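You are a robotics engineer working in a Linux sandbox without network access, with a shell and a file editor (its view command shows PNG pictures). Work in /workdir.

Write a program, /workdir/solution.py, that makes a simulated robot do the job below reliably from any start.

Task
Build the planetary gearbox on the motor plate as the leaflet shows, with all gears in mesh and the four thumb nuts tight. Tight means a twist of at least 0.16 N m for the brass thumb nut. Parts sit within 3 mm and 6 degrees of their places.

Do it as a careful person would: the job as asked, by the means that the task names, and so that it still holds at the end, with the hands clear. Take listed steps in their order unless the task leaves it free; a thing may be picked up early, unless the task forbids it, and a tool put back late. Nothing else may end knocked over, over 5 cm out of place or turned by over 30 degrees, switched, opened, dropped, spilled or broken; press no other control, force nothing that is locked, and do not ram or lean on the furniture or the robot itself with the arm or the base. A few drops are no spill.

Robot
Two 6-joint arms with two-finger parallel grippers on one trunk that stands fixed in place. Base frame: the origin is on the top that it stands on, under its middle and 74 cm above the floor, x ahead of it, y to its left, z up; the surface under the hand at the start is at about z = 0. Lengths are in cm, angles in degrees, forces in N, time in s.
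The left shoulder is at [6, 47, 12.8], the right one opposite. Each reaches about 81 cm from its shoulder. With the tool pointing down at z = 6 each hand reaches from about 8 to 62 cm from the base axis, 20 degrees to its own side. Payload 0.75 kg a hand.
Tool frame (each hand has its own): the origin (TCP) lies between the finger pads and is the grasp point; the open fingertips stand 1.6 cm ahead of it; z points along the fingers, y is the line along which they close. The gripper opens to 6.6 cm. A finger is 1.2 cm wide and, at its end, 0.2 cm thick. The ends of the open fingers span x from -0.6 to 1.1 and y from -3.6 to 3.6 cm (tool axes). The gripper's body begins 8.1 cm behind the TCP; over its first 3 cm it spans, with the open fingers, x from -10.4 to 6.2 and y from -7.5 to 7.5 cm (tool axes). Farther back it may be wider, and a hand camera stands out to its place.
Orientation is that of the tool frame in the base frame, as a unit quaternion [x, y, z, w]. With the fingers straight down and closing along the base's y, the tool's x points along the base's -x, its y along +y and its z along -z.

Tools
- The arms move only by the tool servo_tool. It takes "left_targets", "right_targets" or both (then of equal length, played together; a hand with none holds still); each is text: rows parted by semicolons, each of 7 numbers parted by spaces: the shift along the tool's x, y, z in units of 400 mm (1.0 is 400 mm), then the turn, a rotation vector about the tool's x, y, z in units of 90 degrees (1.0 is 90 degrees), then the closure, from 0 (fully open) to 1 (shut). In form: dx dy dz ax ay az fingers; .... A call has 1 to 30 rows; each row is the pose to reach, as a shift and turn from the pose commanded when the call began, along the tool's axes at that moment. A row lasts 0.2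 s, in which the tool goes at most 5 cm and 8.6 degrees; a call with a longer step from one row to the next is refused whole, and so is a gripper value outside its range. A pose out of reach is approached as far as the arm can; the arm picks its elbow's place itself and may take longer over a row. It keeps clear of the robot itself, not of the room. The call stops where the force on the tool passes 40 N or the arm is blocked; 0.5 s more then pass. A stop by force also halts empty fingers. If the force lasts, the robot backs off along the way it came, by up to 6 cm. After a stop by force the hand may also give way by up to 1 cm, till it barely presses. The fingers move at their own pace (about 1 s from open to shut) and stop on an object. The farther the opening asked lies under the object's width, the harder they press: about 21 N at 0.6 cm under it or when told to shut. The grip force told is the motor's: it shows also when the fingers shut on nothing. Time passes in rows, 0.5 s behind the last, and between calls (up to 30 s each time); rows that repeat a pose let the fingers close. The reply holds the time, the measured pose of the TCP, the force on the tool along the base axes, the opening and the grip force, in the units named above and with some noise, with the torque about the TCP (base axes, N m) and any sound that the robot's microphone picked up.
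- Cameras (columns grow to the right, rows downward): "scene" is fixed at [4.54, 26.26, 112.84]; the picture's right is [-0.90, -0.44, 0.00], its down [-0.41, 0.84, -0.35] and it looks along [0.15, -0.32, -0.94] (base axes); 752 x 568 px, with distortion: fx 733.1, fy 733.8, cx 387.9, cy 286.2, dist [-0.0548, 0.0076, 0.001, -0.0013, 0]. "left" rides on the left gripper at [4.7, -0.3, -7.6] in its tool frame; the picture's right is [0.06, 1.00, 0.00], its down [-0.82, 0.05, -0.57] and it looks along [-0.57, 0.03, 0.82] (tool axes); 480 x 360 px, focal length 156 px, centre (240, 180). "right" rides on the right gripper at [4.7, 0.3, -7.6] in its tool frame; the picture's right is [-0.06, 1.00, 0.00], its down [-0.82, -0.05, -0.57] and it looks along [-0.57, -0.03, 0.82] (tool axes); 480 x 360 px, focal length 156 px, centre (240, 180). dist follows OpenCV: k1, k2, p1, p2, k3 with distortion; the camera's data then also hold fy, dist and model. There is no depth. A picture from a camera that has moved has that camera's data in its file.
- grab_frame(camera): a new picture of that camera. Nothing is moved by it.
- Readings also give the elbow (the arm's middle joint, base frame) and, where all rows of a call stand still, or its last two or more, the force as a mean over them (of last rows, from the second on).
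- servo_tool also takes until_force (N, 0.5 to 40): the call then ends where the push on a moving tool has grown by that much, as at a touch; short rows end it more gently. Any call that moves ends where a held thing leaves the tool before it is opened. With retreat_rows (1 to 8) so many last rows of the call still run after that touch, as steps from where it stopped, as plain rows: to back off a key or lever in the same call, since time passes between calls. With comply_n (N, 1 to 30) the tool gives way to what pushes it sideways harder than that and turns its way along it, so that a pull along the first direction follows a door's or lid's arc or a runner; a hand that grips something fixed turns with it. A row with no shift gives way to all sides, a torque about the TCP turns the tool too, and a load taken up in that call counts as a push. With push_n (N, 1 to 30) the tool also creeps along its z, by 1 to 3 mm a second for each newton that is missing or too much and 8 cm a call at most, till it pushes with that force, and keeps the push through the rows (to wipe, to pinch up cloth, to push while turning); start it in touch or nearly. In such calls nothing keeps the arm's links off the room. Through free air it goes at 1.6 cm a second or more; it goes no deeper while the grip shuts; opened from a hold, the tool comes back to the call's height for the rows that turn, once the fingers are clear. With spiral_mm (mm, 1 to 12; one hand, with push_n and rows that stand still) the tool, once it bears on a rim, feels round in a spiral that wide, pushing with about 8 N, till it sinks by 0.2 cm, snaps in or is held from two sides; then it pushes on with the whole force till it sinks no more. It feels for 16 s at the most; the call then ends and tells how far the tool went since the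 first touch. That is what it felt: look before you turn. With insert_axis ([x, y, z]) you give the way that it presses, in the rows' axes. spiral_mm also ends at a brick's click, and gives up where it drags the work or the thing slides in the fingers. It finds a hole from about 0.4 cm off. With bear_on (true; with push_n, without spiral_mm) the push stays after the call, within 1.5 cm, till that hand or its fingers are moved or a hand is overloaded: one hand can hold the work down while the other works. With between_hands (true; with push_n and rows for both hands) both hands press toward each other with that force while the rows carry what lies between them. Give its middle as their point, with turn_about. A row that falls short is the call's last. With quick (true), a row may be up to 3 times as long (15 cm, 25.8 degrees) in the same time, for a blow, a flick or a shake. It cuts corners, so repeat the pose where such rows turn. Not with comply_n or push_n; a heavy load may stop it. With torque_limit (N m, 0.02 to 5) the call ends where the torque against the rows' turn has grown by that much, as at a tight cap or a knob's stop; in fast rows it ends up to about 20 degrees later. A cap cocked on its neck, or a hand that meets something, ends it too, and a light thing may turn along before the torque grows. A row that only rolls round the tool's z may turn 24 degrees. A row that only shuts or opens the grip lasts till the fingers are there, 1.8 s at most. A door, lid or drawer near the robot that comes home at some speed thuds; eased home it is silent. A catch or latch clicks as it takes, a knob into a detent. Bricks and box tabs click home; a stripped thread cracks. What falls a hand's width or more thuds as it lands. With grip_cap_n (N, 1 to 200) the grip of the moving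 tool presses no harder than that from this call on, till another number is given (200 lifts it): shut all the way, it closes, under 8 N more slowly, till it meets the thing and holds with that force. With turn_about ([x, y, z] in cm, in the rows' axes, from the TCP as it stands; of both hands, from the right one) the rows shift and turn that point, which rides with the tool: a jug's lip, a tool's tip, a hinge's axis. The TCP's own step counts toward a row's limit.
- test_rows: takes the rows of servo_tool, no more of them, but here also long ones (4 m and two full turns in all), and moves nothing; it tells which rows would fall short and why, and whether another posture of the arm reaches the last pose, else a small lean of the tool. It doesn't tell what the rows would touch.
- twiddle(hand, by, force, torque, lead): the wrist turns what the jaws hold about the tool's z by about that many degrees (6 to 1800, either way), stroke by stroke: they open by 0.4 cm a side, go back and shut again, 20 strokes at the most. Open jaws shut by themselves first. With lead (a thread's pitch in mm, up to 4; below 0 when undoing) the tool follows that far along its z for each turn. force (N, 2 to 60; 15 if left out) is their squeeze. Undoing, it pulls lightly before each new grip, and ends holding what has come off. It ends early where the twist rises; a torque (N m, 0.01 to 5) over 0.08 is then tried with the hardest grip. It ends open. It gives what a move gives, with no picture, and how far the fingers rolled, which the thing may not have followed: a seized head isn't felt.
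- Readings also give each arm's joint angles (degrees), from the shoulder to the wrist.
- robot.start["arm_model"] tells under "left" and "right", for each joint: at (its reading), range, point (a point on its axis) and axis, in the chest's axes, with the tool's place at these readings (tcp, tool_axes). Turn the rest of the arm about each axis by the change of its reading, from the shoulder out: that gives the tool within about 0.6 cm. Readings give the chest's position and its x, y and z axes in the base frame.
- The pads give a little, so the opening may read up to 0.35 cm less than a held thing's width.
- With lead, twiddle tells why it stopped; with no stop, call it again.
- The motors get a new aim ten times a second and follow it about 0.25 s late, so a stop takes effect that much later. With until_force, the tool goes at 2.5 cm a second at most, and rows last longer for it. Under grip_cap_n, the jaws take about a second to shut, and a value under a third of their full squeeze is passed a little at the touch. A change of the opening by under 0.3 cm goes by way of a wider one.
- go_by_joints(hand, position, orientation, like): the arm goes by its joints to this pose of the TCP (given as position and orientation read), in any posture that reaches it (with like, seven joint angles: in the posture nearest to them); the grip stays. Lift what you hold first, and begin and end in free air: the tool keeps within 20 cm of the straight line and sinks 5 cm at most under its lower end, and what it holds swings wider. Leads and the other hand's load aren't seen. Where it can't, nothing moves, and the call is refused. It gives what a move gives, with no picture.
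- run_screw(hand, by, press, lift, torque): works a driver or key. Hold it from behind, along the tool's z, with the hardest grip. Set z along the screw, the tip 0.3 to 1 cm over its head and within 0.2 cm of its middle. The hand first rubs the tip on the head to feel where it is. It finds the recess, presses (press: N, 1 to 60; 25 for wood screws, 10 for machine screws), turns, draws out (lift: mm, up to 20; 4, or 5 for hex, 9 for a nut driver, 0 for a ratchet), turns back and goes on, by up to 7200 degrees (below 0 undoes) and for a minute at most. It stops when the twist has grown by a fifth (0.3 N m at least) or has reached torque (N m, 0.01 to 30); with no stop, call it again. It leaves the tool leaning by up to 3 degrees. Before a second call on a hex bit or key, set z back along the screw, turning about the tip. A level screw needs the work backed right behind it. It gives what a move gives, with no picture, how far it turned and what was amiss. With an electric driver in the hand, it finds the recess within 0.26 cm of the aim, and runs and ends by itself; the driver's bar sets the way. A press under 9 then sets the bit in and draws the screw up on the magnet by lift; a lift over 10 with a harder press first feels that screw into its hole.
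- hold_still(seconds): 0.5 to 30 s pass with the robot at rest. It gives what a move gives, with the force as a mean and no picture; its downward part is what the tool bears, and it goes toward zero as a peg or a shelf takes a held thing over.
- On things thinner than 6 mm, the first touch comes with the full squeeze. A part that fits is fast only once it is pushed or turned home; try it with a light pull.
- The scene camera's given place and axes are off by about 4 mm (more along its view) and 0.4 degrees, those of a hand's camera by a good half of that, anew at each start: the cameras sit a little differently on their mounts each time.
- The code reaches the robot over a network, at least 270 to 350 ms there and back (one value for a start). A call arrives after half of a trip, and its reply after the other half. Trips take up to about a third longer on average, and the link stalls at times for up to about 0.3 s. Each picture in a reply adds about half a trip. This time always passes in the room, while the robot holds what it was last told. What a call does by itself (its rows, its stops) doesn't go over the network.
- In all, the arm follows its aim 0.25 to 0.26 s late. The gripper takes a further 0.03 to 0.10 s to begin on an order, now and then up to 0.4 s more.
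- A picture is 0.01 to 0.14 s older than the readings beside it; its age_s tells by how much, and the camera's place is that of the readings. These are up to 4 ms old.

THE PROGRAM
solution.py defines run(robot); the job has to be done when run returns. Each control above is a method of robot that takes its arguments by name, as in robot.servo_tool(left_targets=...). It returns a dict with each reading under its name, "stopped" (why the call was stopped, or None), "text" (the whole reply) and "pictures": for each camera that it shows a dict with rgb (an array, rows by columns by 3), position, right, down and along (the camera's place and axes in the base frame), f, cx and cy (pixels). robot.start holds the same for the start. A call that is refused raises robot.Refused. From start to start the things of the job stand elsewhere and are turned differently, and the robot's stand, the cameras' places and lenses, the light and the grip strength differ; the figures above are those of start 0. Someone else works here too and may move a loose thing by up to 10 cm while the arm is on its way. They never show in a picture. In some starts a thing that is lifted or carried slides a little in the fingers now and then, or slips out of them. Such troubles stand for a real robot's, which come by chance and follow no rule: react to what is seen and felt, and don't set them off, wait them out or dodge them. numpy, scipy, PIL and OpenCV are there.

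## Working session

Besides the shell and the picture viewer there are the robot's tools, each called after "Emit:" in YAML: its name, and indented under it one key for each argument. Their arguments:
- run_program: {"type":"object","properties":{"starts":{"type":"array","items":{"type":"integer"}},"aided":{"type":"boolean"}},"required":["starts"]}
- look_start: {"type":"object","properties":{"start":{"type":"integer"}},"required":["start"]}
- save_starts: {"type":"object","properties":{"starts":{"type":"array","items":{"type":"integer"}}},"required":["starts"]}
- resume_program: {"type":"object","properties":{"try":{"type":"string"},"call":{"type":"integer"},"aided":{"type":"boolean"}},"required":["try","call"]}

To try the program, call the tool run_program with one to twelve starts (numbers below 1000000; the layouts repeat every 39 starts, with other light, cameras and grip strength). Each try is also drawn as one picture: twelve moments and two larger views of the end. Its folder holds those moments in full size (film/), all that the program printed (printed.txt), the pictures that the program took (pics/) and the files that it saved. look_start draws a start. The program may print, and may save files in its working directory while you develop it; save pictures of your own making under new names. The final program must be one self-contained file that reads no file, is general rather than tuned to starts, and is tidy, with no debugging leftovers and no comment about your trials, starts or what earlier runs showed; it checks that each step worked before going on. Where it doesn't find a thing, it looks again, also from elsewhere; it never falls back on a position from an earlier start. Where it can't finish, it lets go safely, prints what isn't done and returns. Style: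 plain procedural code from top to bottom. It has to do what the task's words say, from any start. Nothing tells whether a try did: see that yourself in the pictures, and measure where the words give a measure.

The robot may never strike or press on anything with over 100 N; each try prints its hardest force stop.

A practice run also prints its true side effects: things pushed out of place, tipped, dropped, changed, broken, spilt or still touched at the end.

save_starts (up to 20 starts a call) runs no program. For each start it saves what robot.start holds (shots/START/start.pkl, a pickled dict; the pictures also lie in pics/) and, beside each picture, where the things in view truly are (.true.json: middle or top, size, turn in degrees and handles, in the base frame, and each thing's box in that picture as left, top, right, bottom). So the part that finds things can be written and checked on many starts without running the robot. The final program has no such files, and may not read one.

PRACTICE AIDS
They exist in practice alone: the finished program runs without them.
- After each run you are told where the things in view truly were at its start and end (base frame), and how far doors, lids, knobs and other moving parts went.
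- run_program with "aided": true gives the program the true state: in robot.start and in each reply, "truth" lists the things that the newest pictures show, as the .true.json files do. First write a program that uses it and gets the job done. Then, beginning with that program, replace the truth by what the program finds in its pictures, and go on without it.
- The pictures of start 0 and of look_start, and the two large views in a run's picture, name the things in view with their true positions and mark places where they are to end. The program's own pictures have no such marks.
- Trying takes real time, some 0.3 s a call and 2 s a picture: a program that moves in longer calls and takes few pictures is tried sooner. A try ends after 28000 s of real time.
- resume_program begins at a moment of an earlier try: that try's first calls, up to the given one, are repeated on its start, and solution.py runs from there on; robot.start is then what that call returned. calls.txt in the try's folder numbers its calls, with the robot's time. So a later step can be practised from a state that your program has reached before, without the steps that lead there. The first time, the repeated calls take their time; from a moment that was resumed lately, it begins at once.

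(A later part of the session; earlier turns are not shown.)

```bash
cd /workdir; cat src/a_base.py src/b_move.py
```

```text
"""Builds the planetary gearbox on the motor plate. Lengths are in cm, angles in radians."""
import cv2
import numpy as np
from scipy.spatial.transform import Rotation

HANDS = ('left', 'right')
DEG = np.pi / 180
UP = np.array([0.0, 0.0, 1.0])

# The arm and its gripper.
UPPER_ARM, FOREARM, WRIST_TO_TCP, ELBOW_BEND = 30.59, 30.0, 19.973, 11.31 * DEG
FULL_OPENING = 6.6
TIP = 1.58
FINGER_EDGES = np.array([[[0.788, 0.117, 1.819], [1.899, 2.462, -3.686]],
                         [[-2.987, 0.795, -6.238], [-0.311, 0.054, 1.041]]])
FINGER_CORNERS = np.array([[0.86, 0.0, 1.6], [-0.15, 0.0, 1.6], [0.86, 0.22, 1.6], [2.0, 2.5, -3.8],
                           [1.9, 0.6, -3.8], [-2.8, 0.7, -5.6], [-2.4, 0.9, -7.0], [-2.4, 2.5, -7.0]])
FINGER_BOSS = np.array([[2.05 + 0.95 * np.cos(a), y, -5.0 + 0.95 * np.sin(a)]
                        for a in np.arange(8) * np.pi / 4 for y in (0.7, 2.6)]
                       + [[x, y, z] for x, z in ((2.0, -6.8), (-2.4, -7.0), (-2.6, -5.6)) for y in (0.8, 2.6)])

# The motor plate on its board; the pins' top is measured from the plate.
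PLATE_HALF, PLATE_THICK, PLATE_TOP, BOARD_HALF = 7.46, 0.47, 5.75, (7.8, 9.6)
ORBIT, PIN_TOP, TOOTH_TOP = 3.75, 5.66, 1.2

# The parts, in the leaflet's order. profile: radii and heights; filled: the share of its outline that has its colour;
# grip: the fingertips' height, the place along the pads, the width; entry and seat: heights of its foot over the plate.
PARTS = {
    'sun': dict(count=1, height=3.3, profile=[(1.7, 0), (1.7, 1.2), (0.94, 3.3)], filled=(0.3, 2),
                grip=(1.8, 0.3, 1.9), entry=2.25, seat=0.17, teeth=12, pitch_radius=1.5),
    'bearing': dict(count=4, height=1.1, profile=[(1.1, 0), (1.1, 1.1)], filled=(0.2, 2),
                    grip=(0.2, 0.3, 2.2), entry=PIN_TOP, seat=0.22),
    'planet': dict(count=4, height=2.3, profile=[(2.45, 0), (2.45, 1.2), (1.48, 2.3)], filled=(0.3, 2),
                   grip=(1.42, 0.3, 3.0), entry=1.35, seat=0.22, teeth=18, pitch_radius=2.25),
    'ring': dict(count=1, height=2.4, profile=[(7.15, 0), (7.15, 2.4)], filled=(0.1, 0.7),
                 grip=(1.62, 0.3, 0.85), entry=1.35, seat=0.0, teeth=48, pitch_radius=6.0),
    'spacer': dict(count=4, height=2.6, profile=[(0.65, 0), (0.65, 2.6)], filled=(0.3, 2),
                   grip=(1.5, 0.3, 1.3), entry=PIN_TOP, seat=1.32),
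    'brace': dict(count=1, height=1.0, profile=[(4.3, 0), (4.3, 1.0)], filled=(0.2, 0.8),
                  grip=(0.2, 0.35, 3.45), entry=PIN_TOP, seat=3.9),
    'nut': dict(count=4, height=1.7, profile=[(0.8, 0), (1.2, 0.72), (1.2, 1.7)], filled=(0.2, 2),
                grip=(0.7, 0.1, 2.35), entry=PIN_TOP, seat=4.92)}
RING_WALL = 6.72

ARM = {hand: {} for hand in HANDS}
JOB = {}


# ---------------------------------------------------------------- geometry

def rot_y(angle):
    c, s = np.cos(angle), np.sin(angle)
    return np.array([[c, 0, s], [0, 1, 0], [-s, 0, c]])


def rot_z(angle):
    c, s = np.cos(angle), np.sin(angle)
    return np.array([[c, -s, 0], [s, c, 0], [0, 0, 1]])


def pose(rotation, position):
    out = np.eye(4)
    out[:3, :3], out[:3, 3] = rotation, position
    return out


def invert(frame):
    return pose(frame[:3, :3].T, -frame[:3, :3].T @ frame[:3, 3])


def apply(frame, points):
    return np.asarray(points, float) @ frame[:3, :3].T + frame[:3, 3]


def twist(six):
    """The pose given by a rotation vector and a shift."""
    return pose(cv2.Rodrigues(np.array(six[:3], float))[0], six[3:])


def untwist(frame):
    m = frame[:3, :3]
    axis = np.array([m[2, 1] - m[1, 2], m[0, 2] - m[2, 0], m[1, 0] - m[0, 1]]) / 2
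    sine = np.sqrt(axis @ axis) + 1e-12
    return np.concatenate([axis * np.arctan2(sine, (m.trace() - 1) / 2) / sine, frame[:3, 3]])


def wrap(angle, period=2 * np.pi):
    return (angle + period / 2) % period - period / 2


def polar(radius, angle, z=0.0):
    return np.stack(np.broadcast_arrays(radius * np.cos(angle), radius * np.sin(angle), z), -1)


def facing(yaw, lean=0.0):
    """Fingers down, the camera looking toward yaw, the fingertips swung ahead by lean."""
    return rot_z(yaw) @ rot_y(np.pi - lean)


def solve(residuals, x, rounds):
    """Gauss-Newton steps; gives the solution and its information matrix."""
    for _ in range(rounds):
        r = residuals(x)
        slopes = np.stack([(residuals(x + step) - r) / 1e-5 for step in np.eye(len(x)) * 1e-5], 1)
        information = slopes.T @ slopes
        x = x - np.linalg.solve(information, slopes.T @ r)
    return x, information


# ---------------------------------------------------------------- the arm's model

def forward(hand, q):
    base = rot_z(q[0])
    forearm = base @ rot_y(q[1] + q[2])
    tool = forearm @ rot_z(q[3]) @ rot_y(q[4]) @ rot_z(q[5])
    elbow = ARM[hand]['shoulder'] + UPPER_ARM * base @ rot_y(q[1] + ELBOW_BEND)[:, 2]
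    return pose(tool, elbow + FOREARM * forearm[:, 2] + WRIST_TO_TCP * tool[:, 2])


def inverse(hand, tool):
    """Joint angles with the elbow up; a pose out of reach gives the stretched arm."""
    wrist = tool[:3, 3] - WRIST_TO_TCP * tool[:3, 2] - ARM[hand]['shoulder']
    span = np.clip(np.linalg.norm(wrist), 1, UPPER_ARM + FOREARM - 1e-6)
    heading, slope = np.arctan2(wrist[1], wrist[0]), np.arctan2(np.hypot(*wrist[:2]), wrist[2])
    upper = slope - np.arccos((UPPER_ARM ** 2 + span ** 2 - FOREARM ** 2) / (2 * UPPER_ARM * span)) - ELBOW_BEND
    fore = slope + np.arccos((FOREARM ** 2 + span ** 2 - UPPER_ARM ** 2) / (2 * FOREARM * span))
    m = (rot_z(heading) @ rot_y(fore)).T @ tool[:3, :3]
    return np.array([heading, upper, fore - upper, np.arctan2(m[1, 2], m[0, 2]),
                     np.arccos(np.clip(m[2, 2], -1, 1)), np.arctan2(m[2, 1], -m[2, 0])])


# An arm's errors: six joint offsets, four sags under weight, the stand's tilt and shift, the camera's seat.
ERROR_SPREAD = np.r_[[2.5 * DEG] * 6, [0.2 * DEG] * 4, [0.3 * DEG] * 2, [0.15] * 2, [0.15 * DEG] * 3, [0.06] * 3]


def joint_errors(q, errors):
    upper, fore = np.sin(q[1] + ELBOW_BEND), np.sin(q[1] + q[2])
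    roll = -fore * np.sin(q[3]) * np.sin(q[4])
    pitch = fore * np.cos(q[3]) * np.cos(q[4]) + np.cos(q[1] + q[2]) * np.sin(q[4])
    return errors[:6] + np.r_[0, errors[6:10] * [upper + 0.6 * fore, fore, roll, pitch], 0]


def stand(hand, errors):
    tilt, shoulder = twist(np.r_[errors[10:12], 0, errors[12:14], 0]), ARM[hand]['shoulder']
    tilt[:3, 3] += shoulder - tilt[:3, :3] @ shoulder
    return tilt


def true_tool(hand, q, errors=None):
    """Where the tool really is when its joints read q."""
    errors = ARM[hand]['errors'] if errors is None else errors
    return stand(hand, errors) @ forward(hand, q + joint_errors(q, errors))


def joints_for(hand, tool):
    """The joint readings at which the tool really has this pose."""
    errors = ARM[hand]['errors']
    q = inverse(hand, invert(stand(hand, errors)) @ tool)
    return q - joint_errors(q - errors[:6], errors)


def camera_mount(hand, errors=None):
    errors = ARM[hand]['errors'] if errors is None else errors
    return ARM[hand]['mount'] @ twist(errors[14:])


def read_pose(reply, hand):
    return pose(Rotation.from_quat(reply[hand + '_orientation']).as_matrix(), reply[hand + '_position'])


def given_camera(picture):
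    axes = np.stack([picture['right'], picture['down'], picture['along']], 1)
    return pose(Rotation.from_matrix(axes).as_matrix(), picture['position'])


def set_up(robot):
    JOB.update(robot=robot, sightings=[], plate=None, wood={}, parts=[], built=[], placers=[], room=None, busy=None, surveys=0)
    for hand, arm in ARM.items():
        side = -1 if hand == 'left' else 1
        arm['shoulder'] = np.add(robot.start['arm_model'][hand]['point'][1], robot.start['chest position'])
        arm['errors'] = np.zeros(len(ERROR_SPREAD))
        arm['drawn mount'] = pose(rot_z(side * 3.45 * DEG), 0) @ pose(rot_y(-35 * DEG) @ rot_z(90 * DEG), [4.708, 0, -7.6])
        arm['mount'] = arm['drawn mount']
        arm['command'] = read_pose(robot.start, hand)
        arm['q'] = inverse(hand, arm['command'])
        arm['closure'], arm['held'], arm['sure'] = 0.0, None, False
        arm['width'] = robot.start[hand + '_grip_width']
        arm['camera shift'] = (given_camera(robot.start['pictures'][hand]) - arm['command'] @ arm['mount'])[:3, 3] * [1, 1, 0]


# ---------------------------------------------------------------- moving the arms

LONGEST_SPAN = 60.0


def tool_now(hand):
    return true_tool(hand, ARM[hand]['q'])


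def shifted(frame, shift):
    return pose(frame[:3, :3], frame[:3, 3] + shift)


def take_readings(reply):
    for hand, arm in ARM.items():
        arm['q'] = inverse(hand, read_pose(reply, hand))
        arm['width'] = reply[hand + '_grip_width']


def play(hand, joint_rows, **options):
    """Sends rows of commanded joint angles as tool poses; False if the robot stopped short."""
    arm = ARM[hand]
    commands = [arm['command']]
    for q in joint_rows:
        start = commands[-1]
        step = untwist(invert(start) @ forward(hand, q))
        count = int(max(np.linalg.norm(step[:3]) / (8.3 * DEG), np.linalg.norm(step[3:]) / 4.8)) + 1
        commands += [start @ twist(step * (k + 1) / count) for k in range(count)]
    for first in range(1, len(commands), 20):
        steps = [untwist(invert(arm['command']) @ command) for command in commands[first:first + 20]]
        rows = ';'.join(' '.join('%.6f' % value for value in (*step[3:] / 40, *step[:3] / (90 * DEG), arm['closure']))
                        for step in steps)
        reply = JOB['robot'].servo_tool(**{hand + '_targets': rows}, **options)
        take_readings(reply)
        if reply['stopped'] or any('out of reach' in key for key in reply):
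            guess_command(hand)
            return False
        arm['command'] = commands[first + len(steps) - 1]
    return True


def friction_lag(q, way):
    """How far weight and friction hold each joint from its command; way is 1 or -1 as it turns, 0 at rest."""
    load = np.sin(q[1] + ELBOW_BEND) + 0.95 * np.sin(q[1] + q[2])
    return (np.array([0, 0.79 * load, 0.3, 0, 0.05, 0]) - way * np.array([0.15, 0.54 * load, 0.45, 0.15, 0.25, 0.2])) * DEG


def guess_command(hand):
    """After a stop, the pose that the arm was last told is known only from where it rests."""
    arm = ARM[hand]
    arm['command'], arm['sure'] = forward(hand, arm['q'] - friction_lag(arm['q'], 0)), False


def know_command(hand):
    """Commands the pose that the arm has, so that later rows start from a known pose."""
    arm = ARM[hand]
    if not arm['sure']:
        guess_command(hand)
        take_readings(JOB['robot'].go_by_joints(hand=hand, position=list(arm['command'][:3, 3]),
                                                orientation=list(Rotation.from_matrix(arm['command'][:3, :3]).as_quat())))
        arm['sure'] = True


def follow(hand, path, **options):
    """Takes the joints through these readings, leading each one by what its friction holds back."""
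    last, rows = ARM[hand]['q'], []
    for q in path:
        rows.append(q - friction_lag(q, np.clip((q - last) / (0.05 * DEG), -1, 1)))
        last = q
    return play(hand, rows + rows[-1:], **options)


def glide(hand, goal, step=1.0, **options):
    """Moves the tool in a straight line to a pose nearby."""
    start = tool_now(hand)
    way = untwist(invert(start) @ goal)
    count = int(max(np.linalg.norm(way[3:]) / step, np.linalg.norm(way[:3]) / (6 * DEG))) + 1
    return follow(hand, [joints_for(hand, start @ twist(way * (k + 1) / count)) for k in range(count)], **options)


def fine_joints(hand, point):
    """Joint turns per cm of shift of a point of the tool, by the waist, the shoulder and the wrist's pitch alone."""
    q = ARM[hand]['q']
    slopes = np.stack([apply(true_tool(hand, q + np.eye(6)[k] * 1e-4), point) - apply(true_tool(hand, q), point)
                       for k in (0, 1, 4)], 1) / 1e-4
    return np.eye(6)[:, [0, 1, 4]] @ np.linalg.inv(slopes)


def work_in(hand, point, goal, stir, wiggle=0.0, rows=12):
    """Lowers a point of the tool to a place below it by the shoulder alone, stirring and twisting more and more on the way."""
    q, slopes = ARM[hand]['q'], fine_joints(hand, point)
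    miss, commands = goal - apply(tool_now(hand), point), []
    for k in range(1, rows + 1):
        share = min(k / 8.4, 1)
        aim = q + slopes @ (miss * [1, 1, share] + polar(stir * share * (k < rows), k * 2 * np.pi / 5))
        aim[5] += wiggle * k / rows * (k < rows) * np.sin(k * 2 * np.pi / 7)
        commands.append(aim - friction_lag(aim, np.array([0, 1, 0, 0, 0, 0])))
    return play(hand, commands)


def want_opening(hand, opening):
    ARM[hand]['closure'] = float(np.clip(1 - opening / FULL_OPENING, 0, 1))


def set_opening(hand, opening):
    want_opening(hand, opening)
    return play(hand, [inverse(hand, ARM[hand]['command'])] * 3)


def stance(hand, tool):
    """A pose as heading and distance from the shoulder, height, yaw from that heading, and lean."""
    x, y = tool[:2, 3] - ARM[hand]['shoulder'][:2]
    heading, yaw = np.arctan2(y, x), np.arctan2(-tool[0, 1], tool[1, 1])
    return np.array([heading, np.hypot(x, y), tool[2, 3], wrap(yaw - heading), np.arctan2(-tool[2, 0], -tool[2, 2])])


def stance_pose(hand, values):
    heading, distance, z, yaw, lean = values
    return pose(facing(heading + yaw, lean), ARM[hand]['shoulder'] * [1, 1, 0] + polar(distance, heading, z))


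def span(hand, tool):
    """How far the wrist has to be from the shoulder."""
    return np.linalg.norm(tool[:3, 3] - WRIST_TO_TCP * tool[:3, 2] - ARM[hand]['shoulder'])


def within_reach(hand, tool):
    """This pose, drawn toward the shoulder as far as the arm needs it."""
    wrist = tool[:3, 3] - WRIST_TO_TCP * tool[:3, 2] - ARM[hand]['shoulder']
    share = np.sqrt(max((LONGEST_SPAN + 0.1) ** 2 - wrist[2] ** 2, 1)) / np.hypot(*wrist[:2])
    return shifted(tool, wrist * [1, 1, 0] * min(share - 1, 0))


def route(hand, start, goal, height, farthest):
    """Up to a height, round the shoulder no farther out than given, and down."""
    ends = [stance(hand, start), stance(hand, goal)]
    raised = [np.r_[end[:2], max(end[2], height), end[3:]] for end in ends]
    drawn_in = [np.r_[end[0], min(end[1], farthest), end[2:]] for end in raised]
    corners, path = [ends[0], raised[0], *drawn_in, raised[1], ends[1]], []
    for a, b in zip(corners, corners[1:]):
        change = abs(b - a)
        count = int(np.ceil(max(np.hypot(change[0] * max(a[1], b[1]), np.hypot(change[1], change[2])) / 3.5,
                                np.hypot((b - a)[[0, 3]].sum(), change[4]) / (7.5 * DEG))))
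        path += [stance_pose(hand, values) for values in np.linspace(a, b, count + 1)[1:]]
    return [within_reach(hand, tool) for tool in path[:-1] + [goal]]


def look(hand):
    return make_view(hand, JOB['robot'].grab_frame(camera=hand)['pictures'][hand])
```

```bash
cd /workdir; cat src/h_job.py src/g_start.py src/z_dev.py exp/full.py
```

```text
# ---------------------------------------------------------------- handling the parts

def forget(part):
    JOB['parts'] = [other for other in JOB['parts'] if other is not part]


def holds(hand):
    held = ARM[hand]['held']
    return held is not None and -0.5 < ARM[hand]['width'] - PARTS[held['kind']]['grip'][2] < 0.35


def carry_to(hand, frame, move=glide):
    """Brings the held part to a pose; False if it is no longer held."""
    move(hand, within_reach(hand, frame @ invert(ARM[hand]['held']['grip'])))
    return holds(hand)


def let_go(hand, height):
    """Opens the fingers a little and raises their tips to this height."""
    arm = ARM[hand]
    set_opening(hand, max(arm['width'], PARTS[arm['held']['kind']]['grip'][2]) + 0.8)
    arm['held'] = None
    rise(hand, height)


def rise(hand, height):
    tool = tool_now(hand)
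    glide(hand, within_reach(hand, shifted(tool, UP * max(height + TIP - tool[2, 3], 0))), 1.5)


def locate(hand, kind, place, reach, spread):
    """Where a picture taken now shows a part that stands near this place, or None."""
    view = look(hand)
    fit = fit_part([view], kind, best_match(view, kind, place, reach), place, [1, 1, spread])
    say('   locate', fit['x'][:3], round(fit['x'][3] / DEG, 1), round(fit['share'], 2), int(fit['seen'].sum()), len(fit['seen']), 'by', fit['x'][:3] - place[:3])
    return view, fit['x'] if fit['share'] > 0.55 and fit['seen'].mean() > 0.3 else None


def pick(part, hand, style, turn):
    """Takes a part from the table; False if it isn't there or isn't held."""
    arm, kind = ARM[hand], part['kind']
    hold, place, listed = grasp(kind, style), np.r_[part['place'], turn], part['place']
    part['tries'] += 1
    want_opening(hand, PARTS[kind]['grip'][2] + OPEN_BY)
    travel(hand, within_reach(hand, shifted(standing(place) @ hold, UP * HOVER)))
    view, place = locate(hand, kind, place, 1.5, 0.25 if hand in JOB['placers'] else 0.6)
    if place is None:
        part.update(evidence=0, weight=0, doubts=part['doubts'] + 1)
        note_parts(view)
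        look_round(kind, listed)
        return False
    note_parts(view)
    part['place'] = place[:3] * [1, 1, 0]
    if np.linalg.norm(part['place'] - listed) > 1.2:
        return False
    for _ in range(3):
        glide(hand, standing(place) @ hold)
        place = locate(hand, kind, place, 0.5, 0.2)[1]
        if place is None:
            rise(hand, HOVER + 1)
            return False
        grip = invert(tool_now(hand)) @ standing(place)
        miss = (grip @ hold)[:3, 3]
        say('   miss', miss)
        if (abs(miss) < [0.2, 0.3, 0.22]).all():
            break
    set_opening(hand, 0)
    grip[1, 3] = invert(hold)[1, 3]
    arm['held'] = {'kind': kind, 'grip': grip}
    if holds(hand):
        glide(hand, shifted(tool_now(hand), UP * 2.5))
    if not holds(hand):
        say('   NOT HELD', arm['width'])
        let_go(hand, HOVER + 1)
        return False
    forget(part)
    view = look(hand)
    fit_held(hand, view, [0.2, 0.1, 0.15])
    find_teeth(hand, view)
    return True


def find_teeth(hand, view):
    """Turns the frame of a held gear so that its x points at a tooth."""
    held = ARM[hand]['held']
    if held['kind'] in ('planet', 'ring'):
        turn, strength = tooth_turn(view, view['tool'] @ held['grip'], held['kind'])
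        say('   teeth', round(turn / DEG, 2), round(strength, 1))
        held['grip'] = held['grip'] @ pose(rot_z(turn), 0)


def put_down(hand, spot, turn):
    """Stands the held part on the table and lists it there."""
    kind = ARM[hand]['held']['kind']
    if not (carry_to(hand, standing(np.r_[spot + UP * HOVER, turn]), travel) and carry_to(hand, standing(np.r_[spot + UP * 0.6, turn]))):
        return None
    carry_to(hand, standing(np.r_[spot - UP * 0.3, turn]))
    frame = tool_now(hand) @ ARM[hand]['held']['grip']
    let_go(hand, HOVER + 1)
    JOB['parts'].append({'kind': kind, 'place': frame[:3, 3] * [1, 1, 0], 'evidence': 20, 'weight': 1e-3, 'tries': 0, 'doubts': 0,
                         'arms': 1e-3 * np.exp(4j * turn)})
    return JOB['parts'][-1]


def see_plate(hand):
    """A new picture, and the plate's pose as this arm now finds it."""
    view, held = look(hand), ARM[hand]['held']
    bare = dict(view, image=view['image'].copy())
    bare['image'][cv2.dilate(np.uint8(masks_of(view)['ring'] > 0), np.ones((5, 5))) > 0] = np.nan
    if held and held['kind'] != 'ring':
        rim = np.concatenate([circle(radius + 0.2, z, 16)[:, :3] for radius, z in PARTS[held['kind']]['profile']])
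        cover(bare, camera_mount(hand), apply(held['grip'], rim))
    fit = fit_plate(bare, invert(plate_frame()) @ view['camera'], (7, 4, 2, 2), np.r_[[0.5 * DEG] * 3, [0.25] * 3])
    say('   plate', fit['x'] * [57, 57, 57, 1, 1, 1], fit['sides'], round(fit['share'], 2), int(fit['seen'].sum()))
    return view, view['camera'] @ invert(fit['camera'])


def meshing_turn(kind, index, turn):
    """The turn near this one at which a gear's teeth fall between those of the gears already there."""
    toward = (index + 0.5) * np.pi / 2
    if kind == 'planet':
        wanted = toward + np.pi - (np.pi - (toward - JOB['sun turn']) * 12) / 18
    elif kind == 'ring':
        wanted = toward + (toward - JOB['sun turn']) * 12 / 48
    else:
        return turn
    return turn + wrap(wanted - turn, 2 * np.pi / PARTS[kind]['teeth'])


def fit_on(hand, index, turn):
    """Lowers the held part to its seat; True when it is there."""
    held = ARM[hand]['held']
    kind, plate = held['kind'], plate_frame()
    entry, seat, gear = PARTS[kind]['entry'], seat_of(kind, index), kind in ('planet', 'ring')

    def at(height):
        return plate @ standing(np.r_[seat[:2], height, meshing_turn(kind, index, turn - JOB['plate'][2])])

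    def now():
        return (invert(plate) @ tool_now(hand) @ held['grip'])[:3, 3] - seat * [1, 1, 0]

    if not carry_to(hand, at(PIN_TOP + 2), travel):
        return False
    view, plate = see_plate(hand)
    fit_held(hand, view, [0.2, 0.1, 0.2])
    if entry < PIN_TOP and not carry_to(hand, at(PIN_TOP + 0.6)):
        return False
    for attempt in range(6):
        if not carry_to(hand, at(entry + 0.6)):
            return False
        view, plate = see_plate(hand)
        fit_held(hand, view, [0.1, 0.05, 0.1])
        say('   above', now(), np.array(rel(plate, hand, kind, index, turn)), tru(kind, at(0)))
        work_in(hand, held['grip'][:3, 3], at(entry - 0.45)[:3, 3], 0.25 + 0.05 * attempt, gear * (1 + attempt) * DEG)
        say('   worked', now(), force(hand))
        if kind == 'nut' or now()[2] < entry - 0.3:
            break
    else:
        return False
    if kind == 'nut':
        return screw_down(hand, now)
    carry_to(hand, at(seat[2] - 0.2))
    view, plate = see_plate(hand)
    fit_held(hand, view, [0.1, 0.05, 0.2])
    say('   down', now(), force(hand), tru(kind, at(0)))
    return holds(hand) and now()[2] < seat[2] + 0.3


def screw_down(hand, now):
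    tight = 0
    for _ in range(6):
        reply = JOB['robot'].twiddle(hand=hand, by=1800, lead=1.25, torque=0.25)
        take_readings(reply)
        guess_command(hand)
        want_opening(hand, ARM[hand]['width'])
        say('   twiddled', now(), ARM[hand]['width'], reply['text'][:0])
        if reply['stopped']:
            tight += 1
            if tight == 2: break
    return tight == 2


def check_seat(hand, kind, index):
    """Looks at a part that has been let go; gives how far it stands over its seat, or None if it isn't there."""
    view, plate = see_plate(hand)
    view = dict(view, camera=invert(plate) @ view['camera'])
    place = np.r_[seat_of(kind, index), 45 * DEG]
    fit = fit_part([view], kind, place, place, [0.05, 0.05, 0.5], (5, 3, 2, 1.5), True)
    say('   seated', fit['x'][:3] - place[:3], round(fit['share'], 2), tru(kind, plate @ standing(place)))
    if kind in ('sun', 'planet'):
        JOB['sun turn'], strength = tooth_turn(view, pose(np.eye(3), seat_of('sun', 0)), 'sun')
        say('   sun turn', round(JOB['sun turn'] / DEG, 2), round(strength, 1), tru('sun', plate))
    return fit['x'][2] - place[2] if fit['share'] > 0.4 else None


def missing(kind):
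    """How many parts of a kind are neither on the plate nor listed without doubt."""
    return (PARTS[kind]['count'] - sum(done == kind for done, index in JOB['built'])
            - sum(part['evidence'] > 0.25 and not part['doubts'] for part in candidates(kind)))


def look_round(kind, near):
    """Looks for a part from over the place where it was."""
    hand = min(HANDS, key=lambda one: np.hypot(*(near - ARM[one]['shoulder'])[:2]) - 12 * (one == JOB['busy']))
    heading, distance = stance(hand, pose(facing(0), near))[:2]
    for yaw in (0, 100, -100):
        if missing(kind) > 0:
            take_turn(hand)
            want_opening(hand, FULL_OPENING)
            travel(hand, within_reach(hand, stance_pose(hand, [heading, max(distance, 19), 25, yaw * DEG, 5 * DEG])))
            note_parts(look(hand))
            say('   look round', yaw, missing(kind))


def look_everywhere():
    JOB['surveys'] += 1
    for view in survey((0, 50, -50)[JOB['surveys'] % 3]):
        note_parts(dict(view, camera=shifted(view['camera'], JOB['scene shift'] * (view['name'] == 'scene'))))


def add_part(kind):
    """Makes one move toward getting one more part of this kind onto the plate."""
    move = choose_move(kind)
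    if move is None or move['part']['doubts'] > JOB['surveys']:
        say('SURVEY')
        if JOB['surveys'] >= 2: raise RuntimeError('not found')
        return look_everywhere()
    part, (hand, style) = move['part'], move['key']
    say('MOVE', kind, part['place'][:2], hand, style, move.get('index', move.get('spot')), round(move['cost'], 1), tru(kind, pose(np.eye(3), part['place'])))
    take_turn(hand)
    if not pick(part, hand, style, move['turn']):
        return
    if 'spot' in move:
        moved = put_down(hand, move['spot'], move['end_turn'])
        if moved:
            moved['relays'] = part.get('relays', 0) + 1
    elif fit_on(hand, move['index'], move['end_turn']):
        let_go(hand, PLATE_TOP + PIN_TOP + 1)
        check_seat(hand, kind, move['index'])
        JOB['built'].append((kind, move['index']))
    elif holds(hand):
        raise RuntimeError('fit failed')
    if ARM[hand]['held']:
        say('LOST', kind, tool_now(hand)[:3, 3], ARM[hand]['width'])
        ARM[hand]['held'] = None
        want_opening(hand, 3.5)
        rise(hand, PLATE_TOP + PIN_TOP + 1)
        look_round(kind, tool_now(hand)[:3, 3])
        say('   ', [(t['centre'], t['tilt']) for t in JOB['robot'].truth if t['name'] == NAMES[kind]])


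def build():
    for kind, part in PARTS.items():
        for _ in range(5 * part['count'] + 3):
            if sum(done == kind for done, index in JOB['built']) < part['count']:
                add_part(kind)
    take_turn(None)


# ---------------------------------------------------------------- getting to know the table

SURVEY = ((30, 19), (-20, 19), (-70, 19), (-85, 46), (-45, 46), (-5, 46), (35, 46))


def outward(hand):
    return 1 if hand == 'left' else -1


def park(hand):
    want_opening(hand, FULL_OPENING)
    travel(hand, stance_pose(hand, [outward(hand) * 5 * DEG, 22, 24, 0, 0]))


def take_turn(hand):
    """Gets the other hand out of this one's way."""
    if JOB['busy'] not in (None, hand):
        park(JOB['busy'])
    JOB['busy'] = hand


def survey(turn=0):
    """Pictures of the whole table from both hands and, with the hands drawn back, from the scene camera."""
    views = []
    for hand in HANDS:
        take_turn(hand)
        want_opening(hand, FULL_OPENING)
        for heading, distance in SURVEY:
            travel(hand, stance_pose(hand, [outward(hand) * heading * DEG, distance, 29, turn * DEG, 10 * DEG]))
            views.append(look(hand))
    take_turn(None)
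    return views + [plain_view('scene', JOB['robot'].grab_frame(camera='scene')['pictures']['scene'])]


def plate_viewpoint(hand, back, z, yaw, lean):
    """A pose that looks at the plate from this far back, or from farther and higher if the arm is too short."""
    offset = JOB['plate'][:2] - ARM[hand]['shoulder'][:2]
    for short in np.arange(0, 40, 0.5):
        far = min(short / 10, 1)
        slant = np.clip(np.arctan2(back + short + 7, z + 6 * far) - 20 * DEG, lean * DEG, 40 * DEG)
        tool = stance_pose(hand, [np.arctan2(offset[1], offset[0]), np.hypot(*offset) - back - short, z + 6 * far,
                                  yaw * (1 - 0.6 * far) * DEG, slant])
        if span(hand, tool) < LONGEST_SPAN - 1:
            break
    return tool


def learn_arm(hand):
    """Looks at the plate from several sides to find the arm's errors; gives the pictures."""
    take_turn(hand)
    views, count = [], 0
    for viewpoint in ((0, 19, 0, 0), (1, 16, 70, 0), (1, 16, -70, 0), (3, 16, 0, 20), (12, 24, 0, 0), (2, 18, 35, -10), (2, 18, -35, 10)):
        travel(hand, plate_viewpoint(hand, *viewpoint))
        views.append(look(hand))
        place = spot_plate(views[-1], JOB['plate'], (8, 8))[0]
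        fit = fit_plate(views[-1], invert(plate_frame(place)) @ views[-1]['camera'], (12, 8, 4, 2, 2),
                        np.r_[[0.08] * 3, [1.5] * 3] / (1 + (count > 0)))
        say(hand, 'plate', place, fit['x'] * [57, 57, 57, 1, 1, 1], fit['sides'], round(fit['share'], 2))
        if fit['sides'] >= 3 and fit['share'] > 0.68:
            note_sighting(views[-1], fit)
            calibrate()
            count += 1
        if count == 5:
            break
    if count >= 3:
        JOB['placers'].append(hand)
    say(hand, ARM[hand]['errors'][:6] / DEG, JOB['plate'])
    return views


def get_ready():
    """Finds the plate, the arms' errors, the parts and what stands in the way; False if the plate isn't found."""
    for hand in HANDS:
        seat_camera(hand, [JOB['robot'].start['pictures'][hand]])
        park(hand)
    for turn in (0, 40):
        views = survey(turn)
        learn_wood(views)
        guesses = [spot_plate(view, [30, 5], (17, 45)) for view in views]
        JOB['plate'] = JOB['plate guess'] = max(guesses, key=lambda guess: guess[1])[0]
        for hand in HANDS:
            if np.hypot(*(JOB['plate'] - ARM[hand]['shoulder'])[:2]) < 69:
                views += learn_arm(hand)
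        if JOB['placers']:
            break
        JOB['sightings'].clear()
    else:
        return False
    scene, (guess, _) = views[2 * len(SURVEY)], guesses[-1]
    JOB['scene shift'] = (JOB['plate'] - guess) * [1, 1, 0] * (np.hypot(*(JOB['plate'] - guess)[:2]) < 3)
    scene['camera'] = shifted(scene['camera'], JOB['scene shift'])
    for name in sorted(HANDS + ('scene',), key=lambda name: (name not in JOB['placers'], name != 'scene')):
        own = [view for view in views if view['name'] == name]
        if name in HANDS and name not in JOB['placers']:
            calibrate_on_parts(name, [place_view(view) for view in own])
        for view in own:
            note_parts(view if view is scene else place_view(view))
    map_table(views)
    return True

import pickle, traceback, time, os
LOG = []
OUT = open('trace.txt', 'a')
np.set_printoptions(precision=2, suppress=True, linewidth=220)
NAMES = {'sun': 'sun gear', 'planet': 'planet gear', 'spacer': 'pin spacer', 'bearing': 'planet bearing', 'ring': 'ring gear', 'brace': 'cross brace', 'nut': 'brass thumb nut'}
DEV = {'first': 0}
def say(*a): print('%4d' % (len(LOG) - 1 + DEV['first']), *a, file=OUT, flush=True)
class Spy:
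    def __init__(s, robot): s.r = robot; s.start = robot.start; s.Refused = robot.Refused; s.truth = robot.start.get('truth') or []; s.last = robot.start; LOG.append(('start', {}, robot.start))
    def __getattr__(s, name):
        def f(**k):
            r = getattr(s.r, name)(**k)
            e = dict(r)
            if r.get('pictures'): e['pictures'] = {c: dict(p, rgb=cv2.imencode('.png', p['rgb'])[1]) for c, p in r['pictures'].items()}
            LOG.append((name, k, e, {h: {n: (v.copy() if hasattr(v, 'copy') else v) for n, v in ARM[h].items()} for h in HANDS}, JOB.get('plate')))
            if r.get('truth'): s.truth = r['truth']
            if 'clock' in r: s.last = r
            odd = {a: b for a, b in r.items() if not a.startswith(('left_', 'right_', 'chest', 'text', 'truth', 'pictures', 'clock', 'left joints', 'right joints', 'stopped', 'taken', 'stops so'))}
            if r['stopped'] or odd: say('!!', name, r['stopped'], odd)
            return r
        return f
def tru(kind, frame):
    T = [t for t in JOB['robot'].truth if t['name'] == NAMES[kind]]
    if not T: return ''
    t = min(T, key=lambda t: np.hypot(*(np.array(t['centre'][:2]) - frame[:2, 3])))
    return 'TRUE %s yaw %s tilt %s z %s' % (t['centre'][:2], t['yaw'], t['tilt'], t['foot_top_z'][0])
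def rel(plate, hand, kind, index, turn):
    m = invert(plate @ standing(np.r_[0, 0, 0, meshing_turn(kind, index, turn - JOB['plate'][2])])) @ tool_now(hand) @ ARM[hand]['held']['grip']
    return untwist(m)[:3] / DEG
def force(h): return JOB['robot'].last[h + '_wrist_force']
def checkpoint():
    job = {k: v for k, v in JOB.items() if k not in ('robot', 'room')}
    if not DEV.get('room'): DEV['room'] = 1; np.savez_compressed('room.npz', room=JOB['room'].clip(-30, 30).astype(np.float16))
    pickle.dump((ARM, job), open('state_%d.pkl' % (len(LOG) - 1 + DEV['first']), 'wb'))
_choose = choose_move
def choose_move(kind):
    checkpoint(); say('t', JOB['robot'].last.get('clock')); return _choose(kind)
def restore(robot, run, call):
    arm, job = pickle.load(open('/workdir/runs/%s/state_%d.pkl' % (run, call), 'rb'))
    JOB.update(job, robot=robot, room=np.load('/workdir/runs/%s/room.npz' % run)['room'].astype(np.float32)); DEV['first'] = call
    for h in HANDS: ARM[h].update(arm[h])
def run(robot):
    try: main(Spy(robot))
    except Exception: say(traceback.format_exc()); print("crashed")
    finally: pickle.dump(LOG, open('log.pkl', 'wb'))

def main(robot):
    set_up(robot)
    get_ready()
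    say({k: ['%.1f' % p['evidence'] for p in JOB['parts'] if p['kind'] == k] for k in PARTS})
    build()
```

```bash
cd /workdir; cat src/c_sight.py src/d_parts.py
```

```text
# ---------------------------------------------------------------- edges in the hand cameras' pictures

def project(view, camera, points):
    local = (points - camera[:3, 3]) @ camera[:3, :3]
    return local[..., :2] / np.maximum(local[..., 2:], 0.05) * view['f'] + view['centre']


def cover(view, camera, points, margin=5):
    """Blanks the part of the picture behind the hull of these points."""
    hull = cv2.convexHull(np.clip(project(view, camera, points), -4000, 4000).round().astype(np.int32))
    mask = np.zeros(view['image'].shape[:2], np.uint8)
    cv2.fillConvexPoly(mask, hull, 1)
    cv2.polylines(mask, [hull], True, 1, margin)
    view['image'][mask > 0] = np.nan


def plain_view(name, picture):
    """A picture, freed of its lens's distortion, with its camera where the robot says it is."""
    image, f, centre = picture['rgb'].astype(np.float32), picture['f'], np.array([picture['cx'], picture['cy']])
    if picture.get('dist') is not None:
        lens = np.array([[f, 0, centre[0]], [0, picture.get('fy', f), centre[1]], [0, 0, 1]])
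        image = cv2.undistort(image, lens, np.array(picture['dist'], float), None, lens * [1, f / lens[1, 1], 1])
    return {'name': name, 'image': cv2.GaussianBlur(image, (0, 0), 0.55), 'camera': given_camera(picture), 'f': f, 'centre': centre}


def place_view(view):
    """Puts a hand camera's view where the arm's errors, as known by now, say it was taken."""
    view['tool'] = true_tool(view['name'], view['q'])
    view['camera'] = view['tool'] @ camera_mount(view['name'])
    return view


def make_view(hand, picture, fingers=False):
    arm, view = ARM[hand], plain_view(hand, picture)
    view.update(q=inverse(hand, shifted(view['camera'], -arm['camera shift']) @ invert(arm['drawn mount'])))
    place_view(view)
    for side in () if fingers else (-1, 1):
        for corners in (FINGER_CORNERS, FINGER_BOSS):
            cover(view, camera_mount(hand), (corners + [0, arm['width'] / 2, 0]) * [1, side, 1], 3)
    return view


def sample(image, pixels):
    """The picture's colours at these pixels; nan where it is blanked or ends."""
    flat = pixels.reshape(-1, pixels.shape[-2], 2).astype(np.float32)
    colours = cv2.remap(image, flat, None, cv2.INTER_LINEAR, borderValue=[np.nan] * 4)
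    return colours.reshape(pixels.shape[:-1] + image.shape[2:])


def edge_normals(view, camera, edges):
    """Edges are rows of (point, tangent, colour weights); the normals point to their right."""
    pixels = project(view, camera, edges[:, :3])
    along = project(view, camera, edges[:, :3] + 1e-3 * edges[:, 3:6]) - pixels
    return pixels, along[:, ::-1] * [-1, 1] / (np.linalg.norm(along, axis=1, keepdims=True) + 1e-12)


def contrast(change, edges):
    """How strongly a change of colour across each edge is of the kind expected; any kind, if it has no weights."""
    weights = edges[:, None, 6:]
    return np.where(weights.any(-1), (change * weights).sum(-1), np.sqrt((change ** 2).mean(-1)))


def snap(view, camera, edges, reach):
    """For each edge point, the best edge within reach pixels across it: pixel, normal and strength."""
    pixels, normals = edge_normals(view, camera, edges)
    steps = np.arange(-reach - 1, reach + 1.01, 0.5)
    colours = sample(view['image'], pixels[:, None] + steps[:, None] * normals[:, None])
    strength, steps = contrast(colours[:, 2:] - colours[:, :-2], edges), steps[1:-1]
    before, peak, after = strength[:, :-2], strength[:, 1:-1], strength[:, 2:]
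    score = np.where((peak >= before) & (peak > after), peak, 0) * np.exp(-0.5 * (steps[1:-1] / reach) ** 2)
    rows, best = np.arange(len(edges)), score.argmax(1)
    before, peak, after = before[rows, best], peak[rows, best], after[rows, best]
    offsets = steps[1:-1][best] + np.nan_to_num(0.25 * (before - after) / np.minimum(before - 2 * peak + after, -1e-6))
    seen = np.isfinite(strength[:, len(steps) // 2])
    return pixels + offsets[:, None] * normals, normals, np.where(seen, np.where(score[rows, best] > 0, peak, 0), -1)


def fit_edges(views, cameras, edges, x, spread, reaches, faint=6.0, prior=None):
    """Moves x, from which cameras(x) places each view's camera in the model, till the edges lie on the pictures'."""
    prior = x if prior is None else prior
    for reach in reaches:
        models = [edges(camera) for camera in cameras(x)]
        found = [snap(view, camera, model, reach) for view, camera, model in zip(views, cameras(x), models)]
        strength = np.concatenate([one[2] for one in found])

        def misses(y):
            return np.concatenate([((project(view, camera, model[:, :3]) - one[0]) * one[1]).sum(1)
                                   for view, camera, model, one in zip(views, cameras(y), models, found)])

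        scale = max(reach / 5, 0.3)
        for _ in range(3):
            weights = (strength > faint) / np.hypot(scale, misses(x)) / 1.5
            x, information = solve(lambda y: np.r_[misses(y) * weights, (y - prior) / spread], x, 1)
    hits = (strength > faint) & (abs(misses(x)) < 0.8)
    return {'x': x, 'information': information, 'hits': hits, 'seen': strength >= 0,
            'share': hits.sum() / max((strength >= 0).sum(), 1)}


def line(start, end, count, weights=(0, 0, 0)):
    points = np.linspace(start, end, 2 * count + 1)[1::2]
    return np.c_[points, np.tile(np.r_[np.subtract(end, start), weights], (count, 1))]


def circle(radius, z, count, weights=(0, 0, 0), centre=(0, 0, 0)):
    angles = np.arange(count) * 2 * np.pi / count
    return np.c_[polar(radius, angles, z) + centre, polar(1, angles + np.pi / 2), np.tile(weights, (count, 1))]


def seat_camera(hand, pictures):
    """Finds how the hand's camera sits on its mount from the edges of the open fingers."""
    arm, edges = ARM[hand], []
    for start, end in FINGER_EDGES + [0, FULL_OPENING / 2, 0]:
        start, end = start + 0.12 * (end - start), end + 0.15 * (start - end)
        edges += [line(start, end, 30, [-1, 0, 0]), line(end * [1, -1, 1], start * [1, -1, 1], 30, [-1, 0, 0])]
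    views = [make_view(hand, picture, True) for picture in pictures]
    fit = fit_edges(views, lambda x: [arm['drawn mount'] @ twist(x)] * len(views), lambda camera: np.concatenate(edges),
                    np.zeros(6), np.r_[[0.15 * DEG] * 3, [0.25] * 3], (14, 8, 4, 2, 2), 15)
    arm['mount'] = arm['drawn mount'] @ twist(fit['x'])
    return fit['share'] > 0.6


# ---------------------------------------------------------------- the plate, and the arms' errors seen against it

def plate_frame(place=None):
    x, y, yaw = JOB['plate'] if place is None else place
    return pose(rot_z(yaw), [x, y, PLATE_TOP])


def plate_edges(camera):
    """The plate's outline: the lower edge of the sides that face the camera, the upper edge of the others."""
    edges = []
    for angle in np.arange(4) * np.pi / 2:
        out, along = polar(1, angle), polar(PLATE_HALF - 0.15, angle + np.pi / 2)
        middle = out * PLATE_HALF - UP * PLATE_THICK * (camera[:3, 3] @ out > PLATE_HALF)
        edges.append(line(middle - along, middle + along, 50, [1, 0, 0]))
    return np.concatenate(edges)


def fit_plate(view, camera, reaches, spread):
    fit = fit_edges([view], lambda x: [camera @ twist(x)], plate_edges, np.zeros(6), spread, reaches, 10)
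    fit['camera'] = camera @ twist(fit['x'])
    fit['sides'] = int((fit['hits'].reshape(4, -1).sum(1) >= 8).sum())
    return fit


def calibrate(rounds=4):
    """Fits both arms' errors and the plate's place to all sightings of the plate."""
    def misses(x):
        to_plate, out = invert(plate_frame(x[40:])), []
        for sighting in JOB['sightings']:
            hand = sighting['hand']
            errors = x[20 * HANDS.index(hand):][:20]
            camera = to_plate @ true_tool(hand, sighting['q'], errors) @ camera_mount(hand, errors)
            out.append(sighting['root'] @ untwist(invert(sighting['camera']) @ camera))
        return np.array(out)

    x = np.r_[ARM['left']['errors'], ARM['right']['errors'], JOB['plate']]
    prior, spread = np.r_[np.zeros(40), JOB['plate guess']], np.r_[ERROR_SPREAD, ERROR_SPREAD, 3, 3, 0.1]
    weights = 1
    for _ in range(rounds):
        x, _ = solve(lambda y: np.r_[(y - prior) / spread, (weights * misses(y)).ravel()], x, 1)
        weights = 1 / np.sqrt(1 + (misses(x) ** 2).sum(1, keepdims=True) / 30)
    ARM['left']['errors'], ARM['right']['errors'], JOB['plate'] = x[:20], x[20:40], x[40:]


def note_sighting(view, fit):
    scatter = np.linalg.inv(fit['information']) + np.diag(np.r_[[0.06 * DEG] * 3, [0.02] * 3] ** 2)
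    JOB['sightings'].append({'hand': view['name'], 'q': view['q'], 'camera': fit['camera'],
                             'root': np.linalg.cholesky(np.linalg.inv(scatter)).T})


# ---------------------------------------------------------------- the parts' outlines

LIGHTER, REDDER, BLUER = np.full(3, 1 / 3), np.array([1, -0.5, -0.5]), np.array([0, -1.0, 1.0])
ANY = np.zeros(3)
DIM = dict(sun_hub=0.94, sun_bore=0.26, pl_hub=1.48, pl_bore=0.75, seal_o=0.912, seal_i=0.6, sp_o=0.65, sp_i=0.46,
           nut_o=1.16, nut_i=0.41, nut_lo=0.72, ring_o=7.15, ring_i=6.3, br_end=1.04, br_hole=0.42, br_arm=0.8)


def cylinder(camera, radius, low, high, count, weights, foot=True):
    """An upright cylinder's silhouette: the far half of its top, its two sides and the near half of its foot."""
    distance, bearing = np.hypot(*camera[:2, 3]), np.arctan2(camera[1, 3], camera[0, 3])
    top, bottom = circle(radius, high, count, weights), circle(radius, low, count, weights)
    near = top[:, :2] @ camera[:2, 3] > radius ** 2
    edges = [top[~near], bottom[near & foot]]
    if distance > 1.5 * radius:
        half = np.arccos(radius / distance)
        edges += [line(polar(radius, bearing + half, low), polar(radius, bearing + half, high), 6, weights),
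                  line(polar(radius, bearing - half, high), polar(radius, bearing - half, low), 6, weights)]
    return np.concatenate(edges)


def part_edges(kind, camera, fitted=False):
    """The edges of a part that stands at the origin, as this camera sees them."""
    top, D = PARTS[kind]['height'], DIM
    if kind == 'sun':
        edges = [circle(D['sun_bore'], top - 0.1, 16, [1, 0, 0]), circle(D['sun_hub'], top, 40)]
    elif kind == 'bearing':
        edges = [circle(D['seal_o'], top, 40, -REDDER), circle(D['seal_i'], top, 24, REDDER)]
    elif kind == 'planet':
        edges = [circle(D['pl_bore'], top, 40, [0, 0, 1]), circle(D['pl_hub'], top, 40)]
    elif kind == 'spacer':
        edges = [cylinder(camera, D['sp_o'], 1.2 * fitted, top, 32, LIGHTER), circle(D['sp_i'], top, 16, LIGHTER)]
    elif kind == 'nut':
        edges = [cylinder(camera, D['nut_o'], D['nut_lo'], top, 48, BLUER), circle(D['nut_i'], top, 20, [0.5, 0.5, 0])]
    elif kind == 'ring':
        edges = [cylinder(camera, D['ring_o'], 0, top, 120, REDDER), circle(D['ring_i'], top, 60)]
    else:
        edges = []
        for angle in np.arange(4) * np.pi / 2:
            arm = np.concatenate([circle(D['br_end'], top, 24, centre=[ORBIT, 0, 0])[np.r_[0:9, 16:24]],
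                                  circle(D['br_hole'], top, 12, [0, 0, 1], [ORBIT, 0, 0]),
                                  line([1.2, -D['br_arm'], top], [2.7, -D['br_arm'], top], 5),
                                  line([2.7, D['br_arm'], top], [1.2, D['br_arm'], top], 5)])
            edges.append(np.c_[arm[:, :3] @ rot_z(angle).T, arm[:, 3:6] @ rot_z(angle).T, arm[:, 6:]])
    return np.concatenate(edges)


def standing(x):
    """The pose of an upright part from its x, y, z and turn."""
    return pose(rot_z(x[3]), x[:3])


def best_match(view, kind, place, reach, step=0.08):
    """Slides a part's edges over the picture round this place; gives the place where they fit best."""
    span = np.arange(-reach, reach + 1e-6, step)
    shifts = np.stack(np.meshgrid(span, span, [0]), -1).reshape(-1, 3)
    best = (-1, place)
    for turn in np.arange(0, 90, 4) * DEG if kind == 'brace' else [0]:
        camera = invert(standing(place + [0, 0, 0, turn])) @ view['camera']
        edges = part_edges(kind, camera)[::2]
        normals = edge_normals(view, camera, edges)[1][:, None]
        pixels = project(view, camera, edges[:, None, :3] + shifts @ rot_z(place[3] + turn))
        strength = contrast(sample(view['image'], pixels + 0.8 * normals) - sample(view['image'], pixels - 0.8 * normals), edges)
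        scores = np.nan_to_num(np.tanh(strength / 40)).mean(0)
        best = max(best, (scores.max(), place + np.r_[shifts[scores.argmax()], turn]), key=lambda one: one[0])
    return best[1]


def fit_part(views, kind, place, prior, spread, reaches=(3, 2, 1.5), fitted=False):
    spread = np.r_[spread, 0.2 if kind == 'brace' else 1e-4]
    return fit_edges(views, lambda x: [invert(standing(x)) @ view['camera'] for view in views],
                     lambda camera: part_edges(kind, camera, fitted), place, spread, reaches, prior=prior)



def fit_held(hand, view, spread):
    """Corrects the pose of the held part in the tool's frame; gives the share of its edges that were found."""
    held, mount = ARM[hand]['held'], camera_mount(hand)
    spread = np.r_[[1.5 * DEG] * 2, 3 * DEG if held['kind'] == 'brace' else 1e-4, spread]
    fit = fit_edges([view], lambda x: [invert(held['grip'] @ twist(x)) @ mount], lambda camera: part_edges(held['kind'], camera),
                    np.zeros(6), spread, (5, 3, 2, 1.5))
    if fit['share'] > 0.5:
        held['grip'] = held['grip'] @ twist(fit['x'])
    say('   held', fit['x'] * [57, 57, 57, 1, 1, 1], round(fit['share'], 2), ARM[hand]['width'])
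    return fit['share']


def tooth_turn(view, frame, kind):
    """How far a gear's teeth are turned in this frame, and how clearly they show."""
    teeth, colour = PARTS[kind]['teeth'], {'sun': [1, 0, -1], 'planet': [0, 0, 1], 'ring': [-1, 1, 0]}[kind]
    angles = np.arange(teeth * 12) * np.pi / 6 / teeth
    points = apply(frame, polar(PARTS[kind]['pitch_radius'] + np.array([[-0.08], [0], [0.08]]), angles, TOOTH_TOP))
    values = (sample(view['image'], project(view, view['camera'], points)) @ colour).mean(0)
    values -= np.mean([np.roll(values, k) for k in range(-6, 6)], 0)
    wave = np.nansum(values * np.exp(1j * teeth * angles)) / len(angles)
    return np.angle(wave) / teeth, abs(wave)
```

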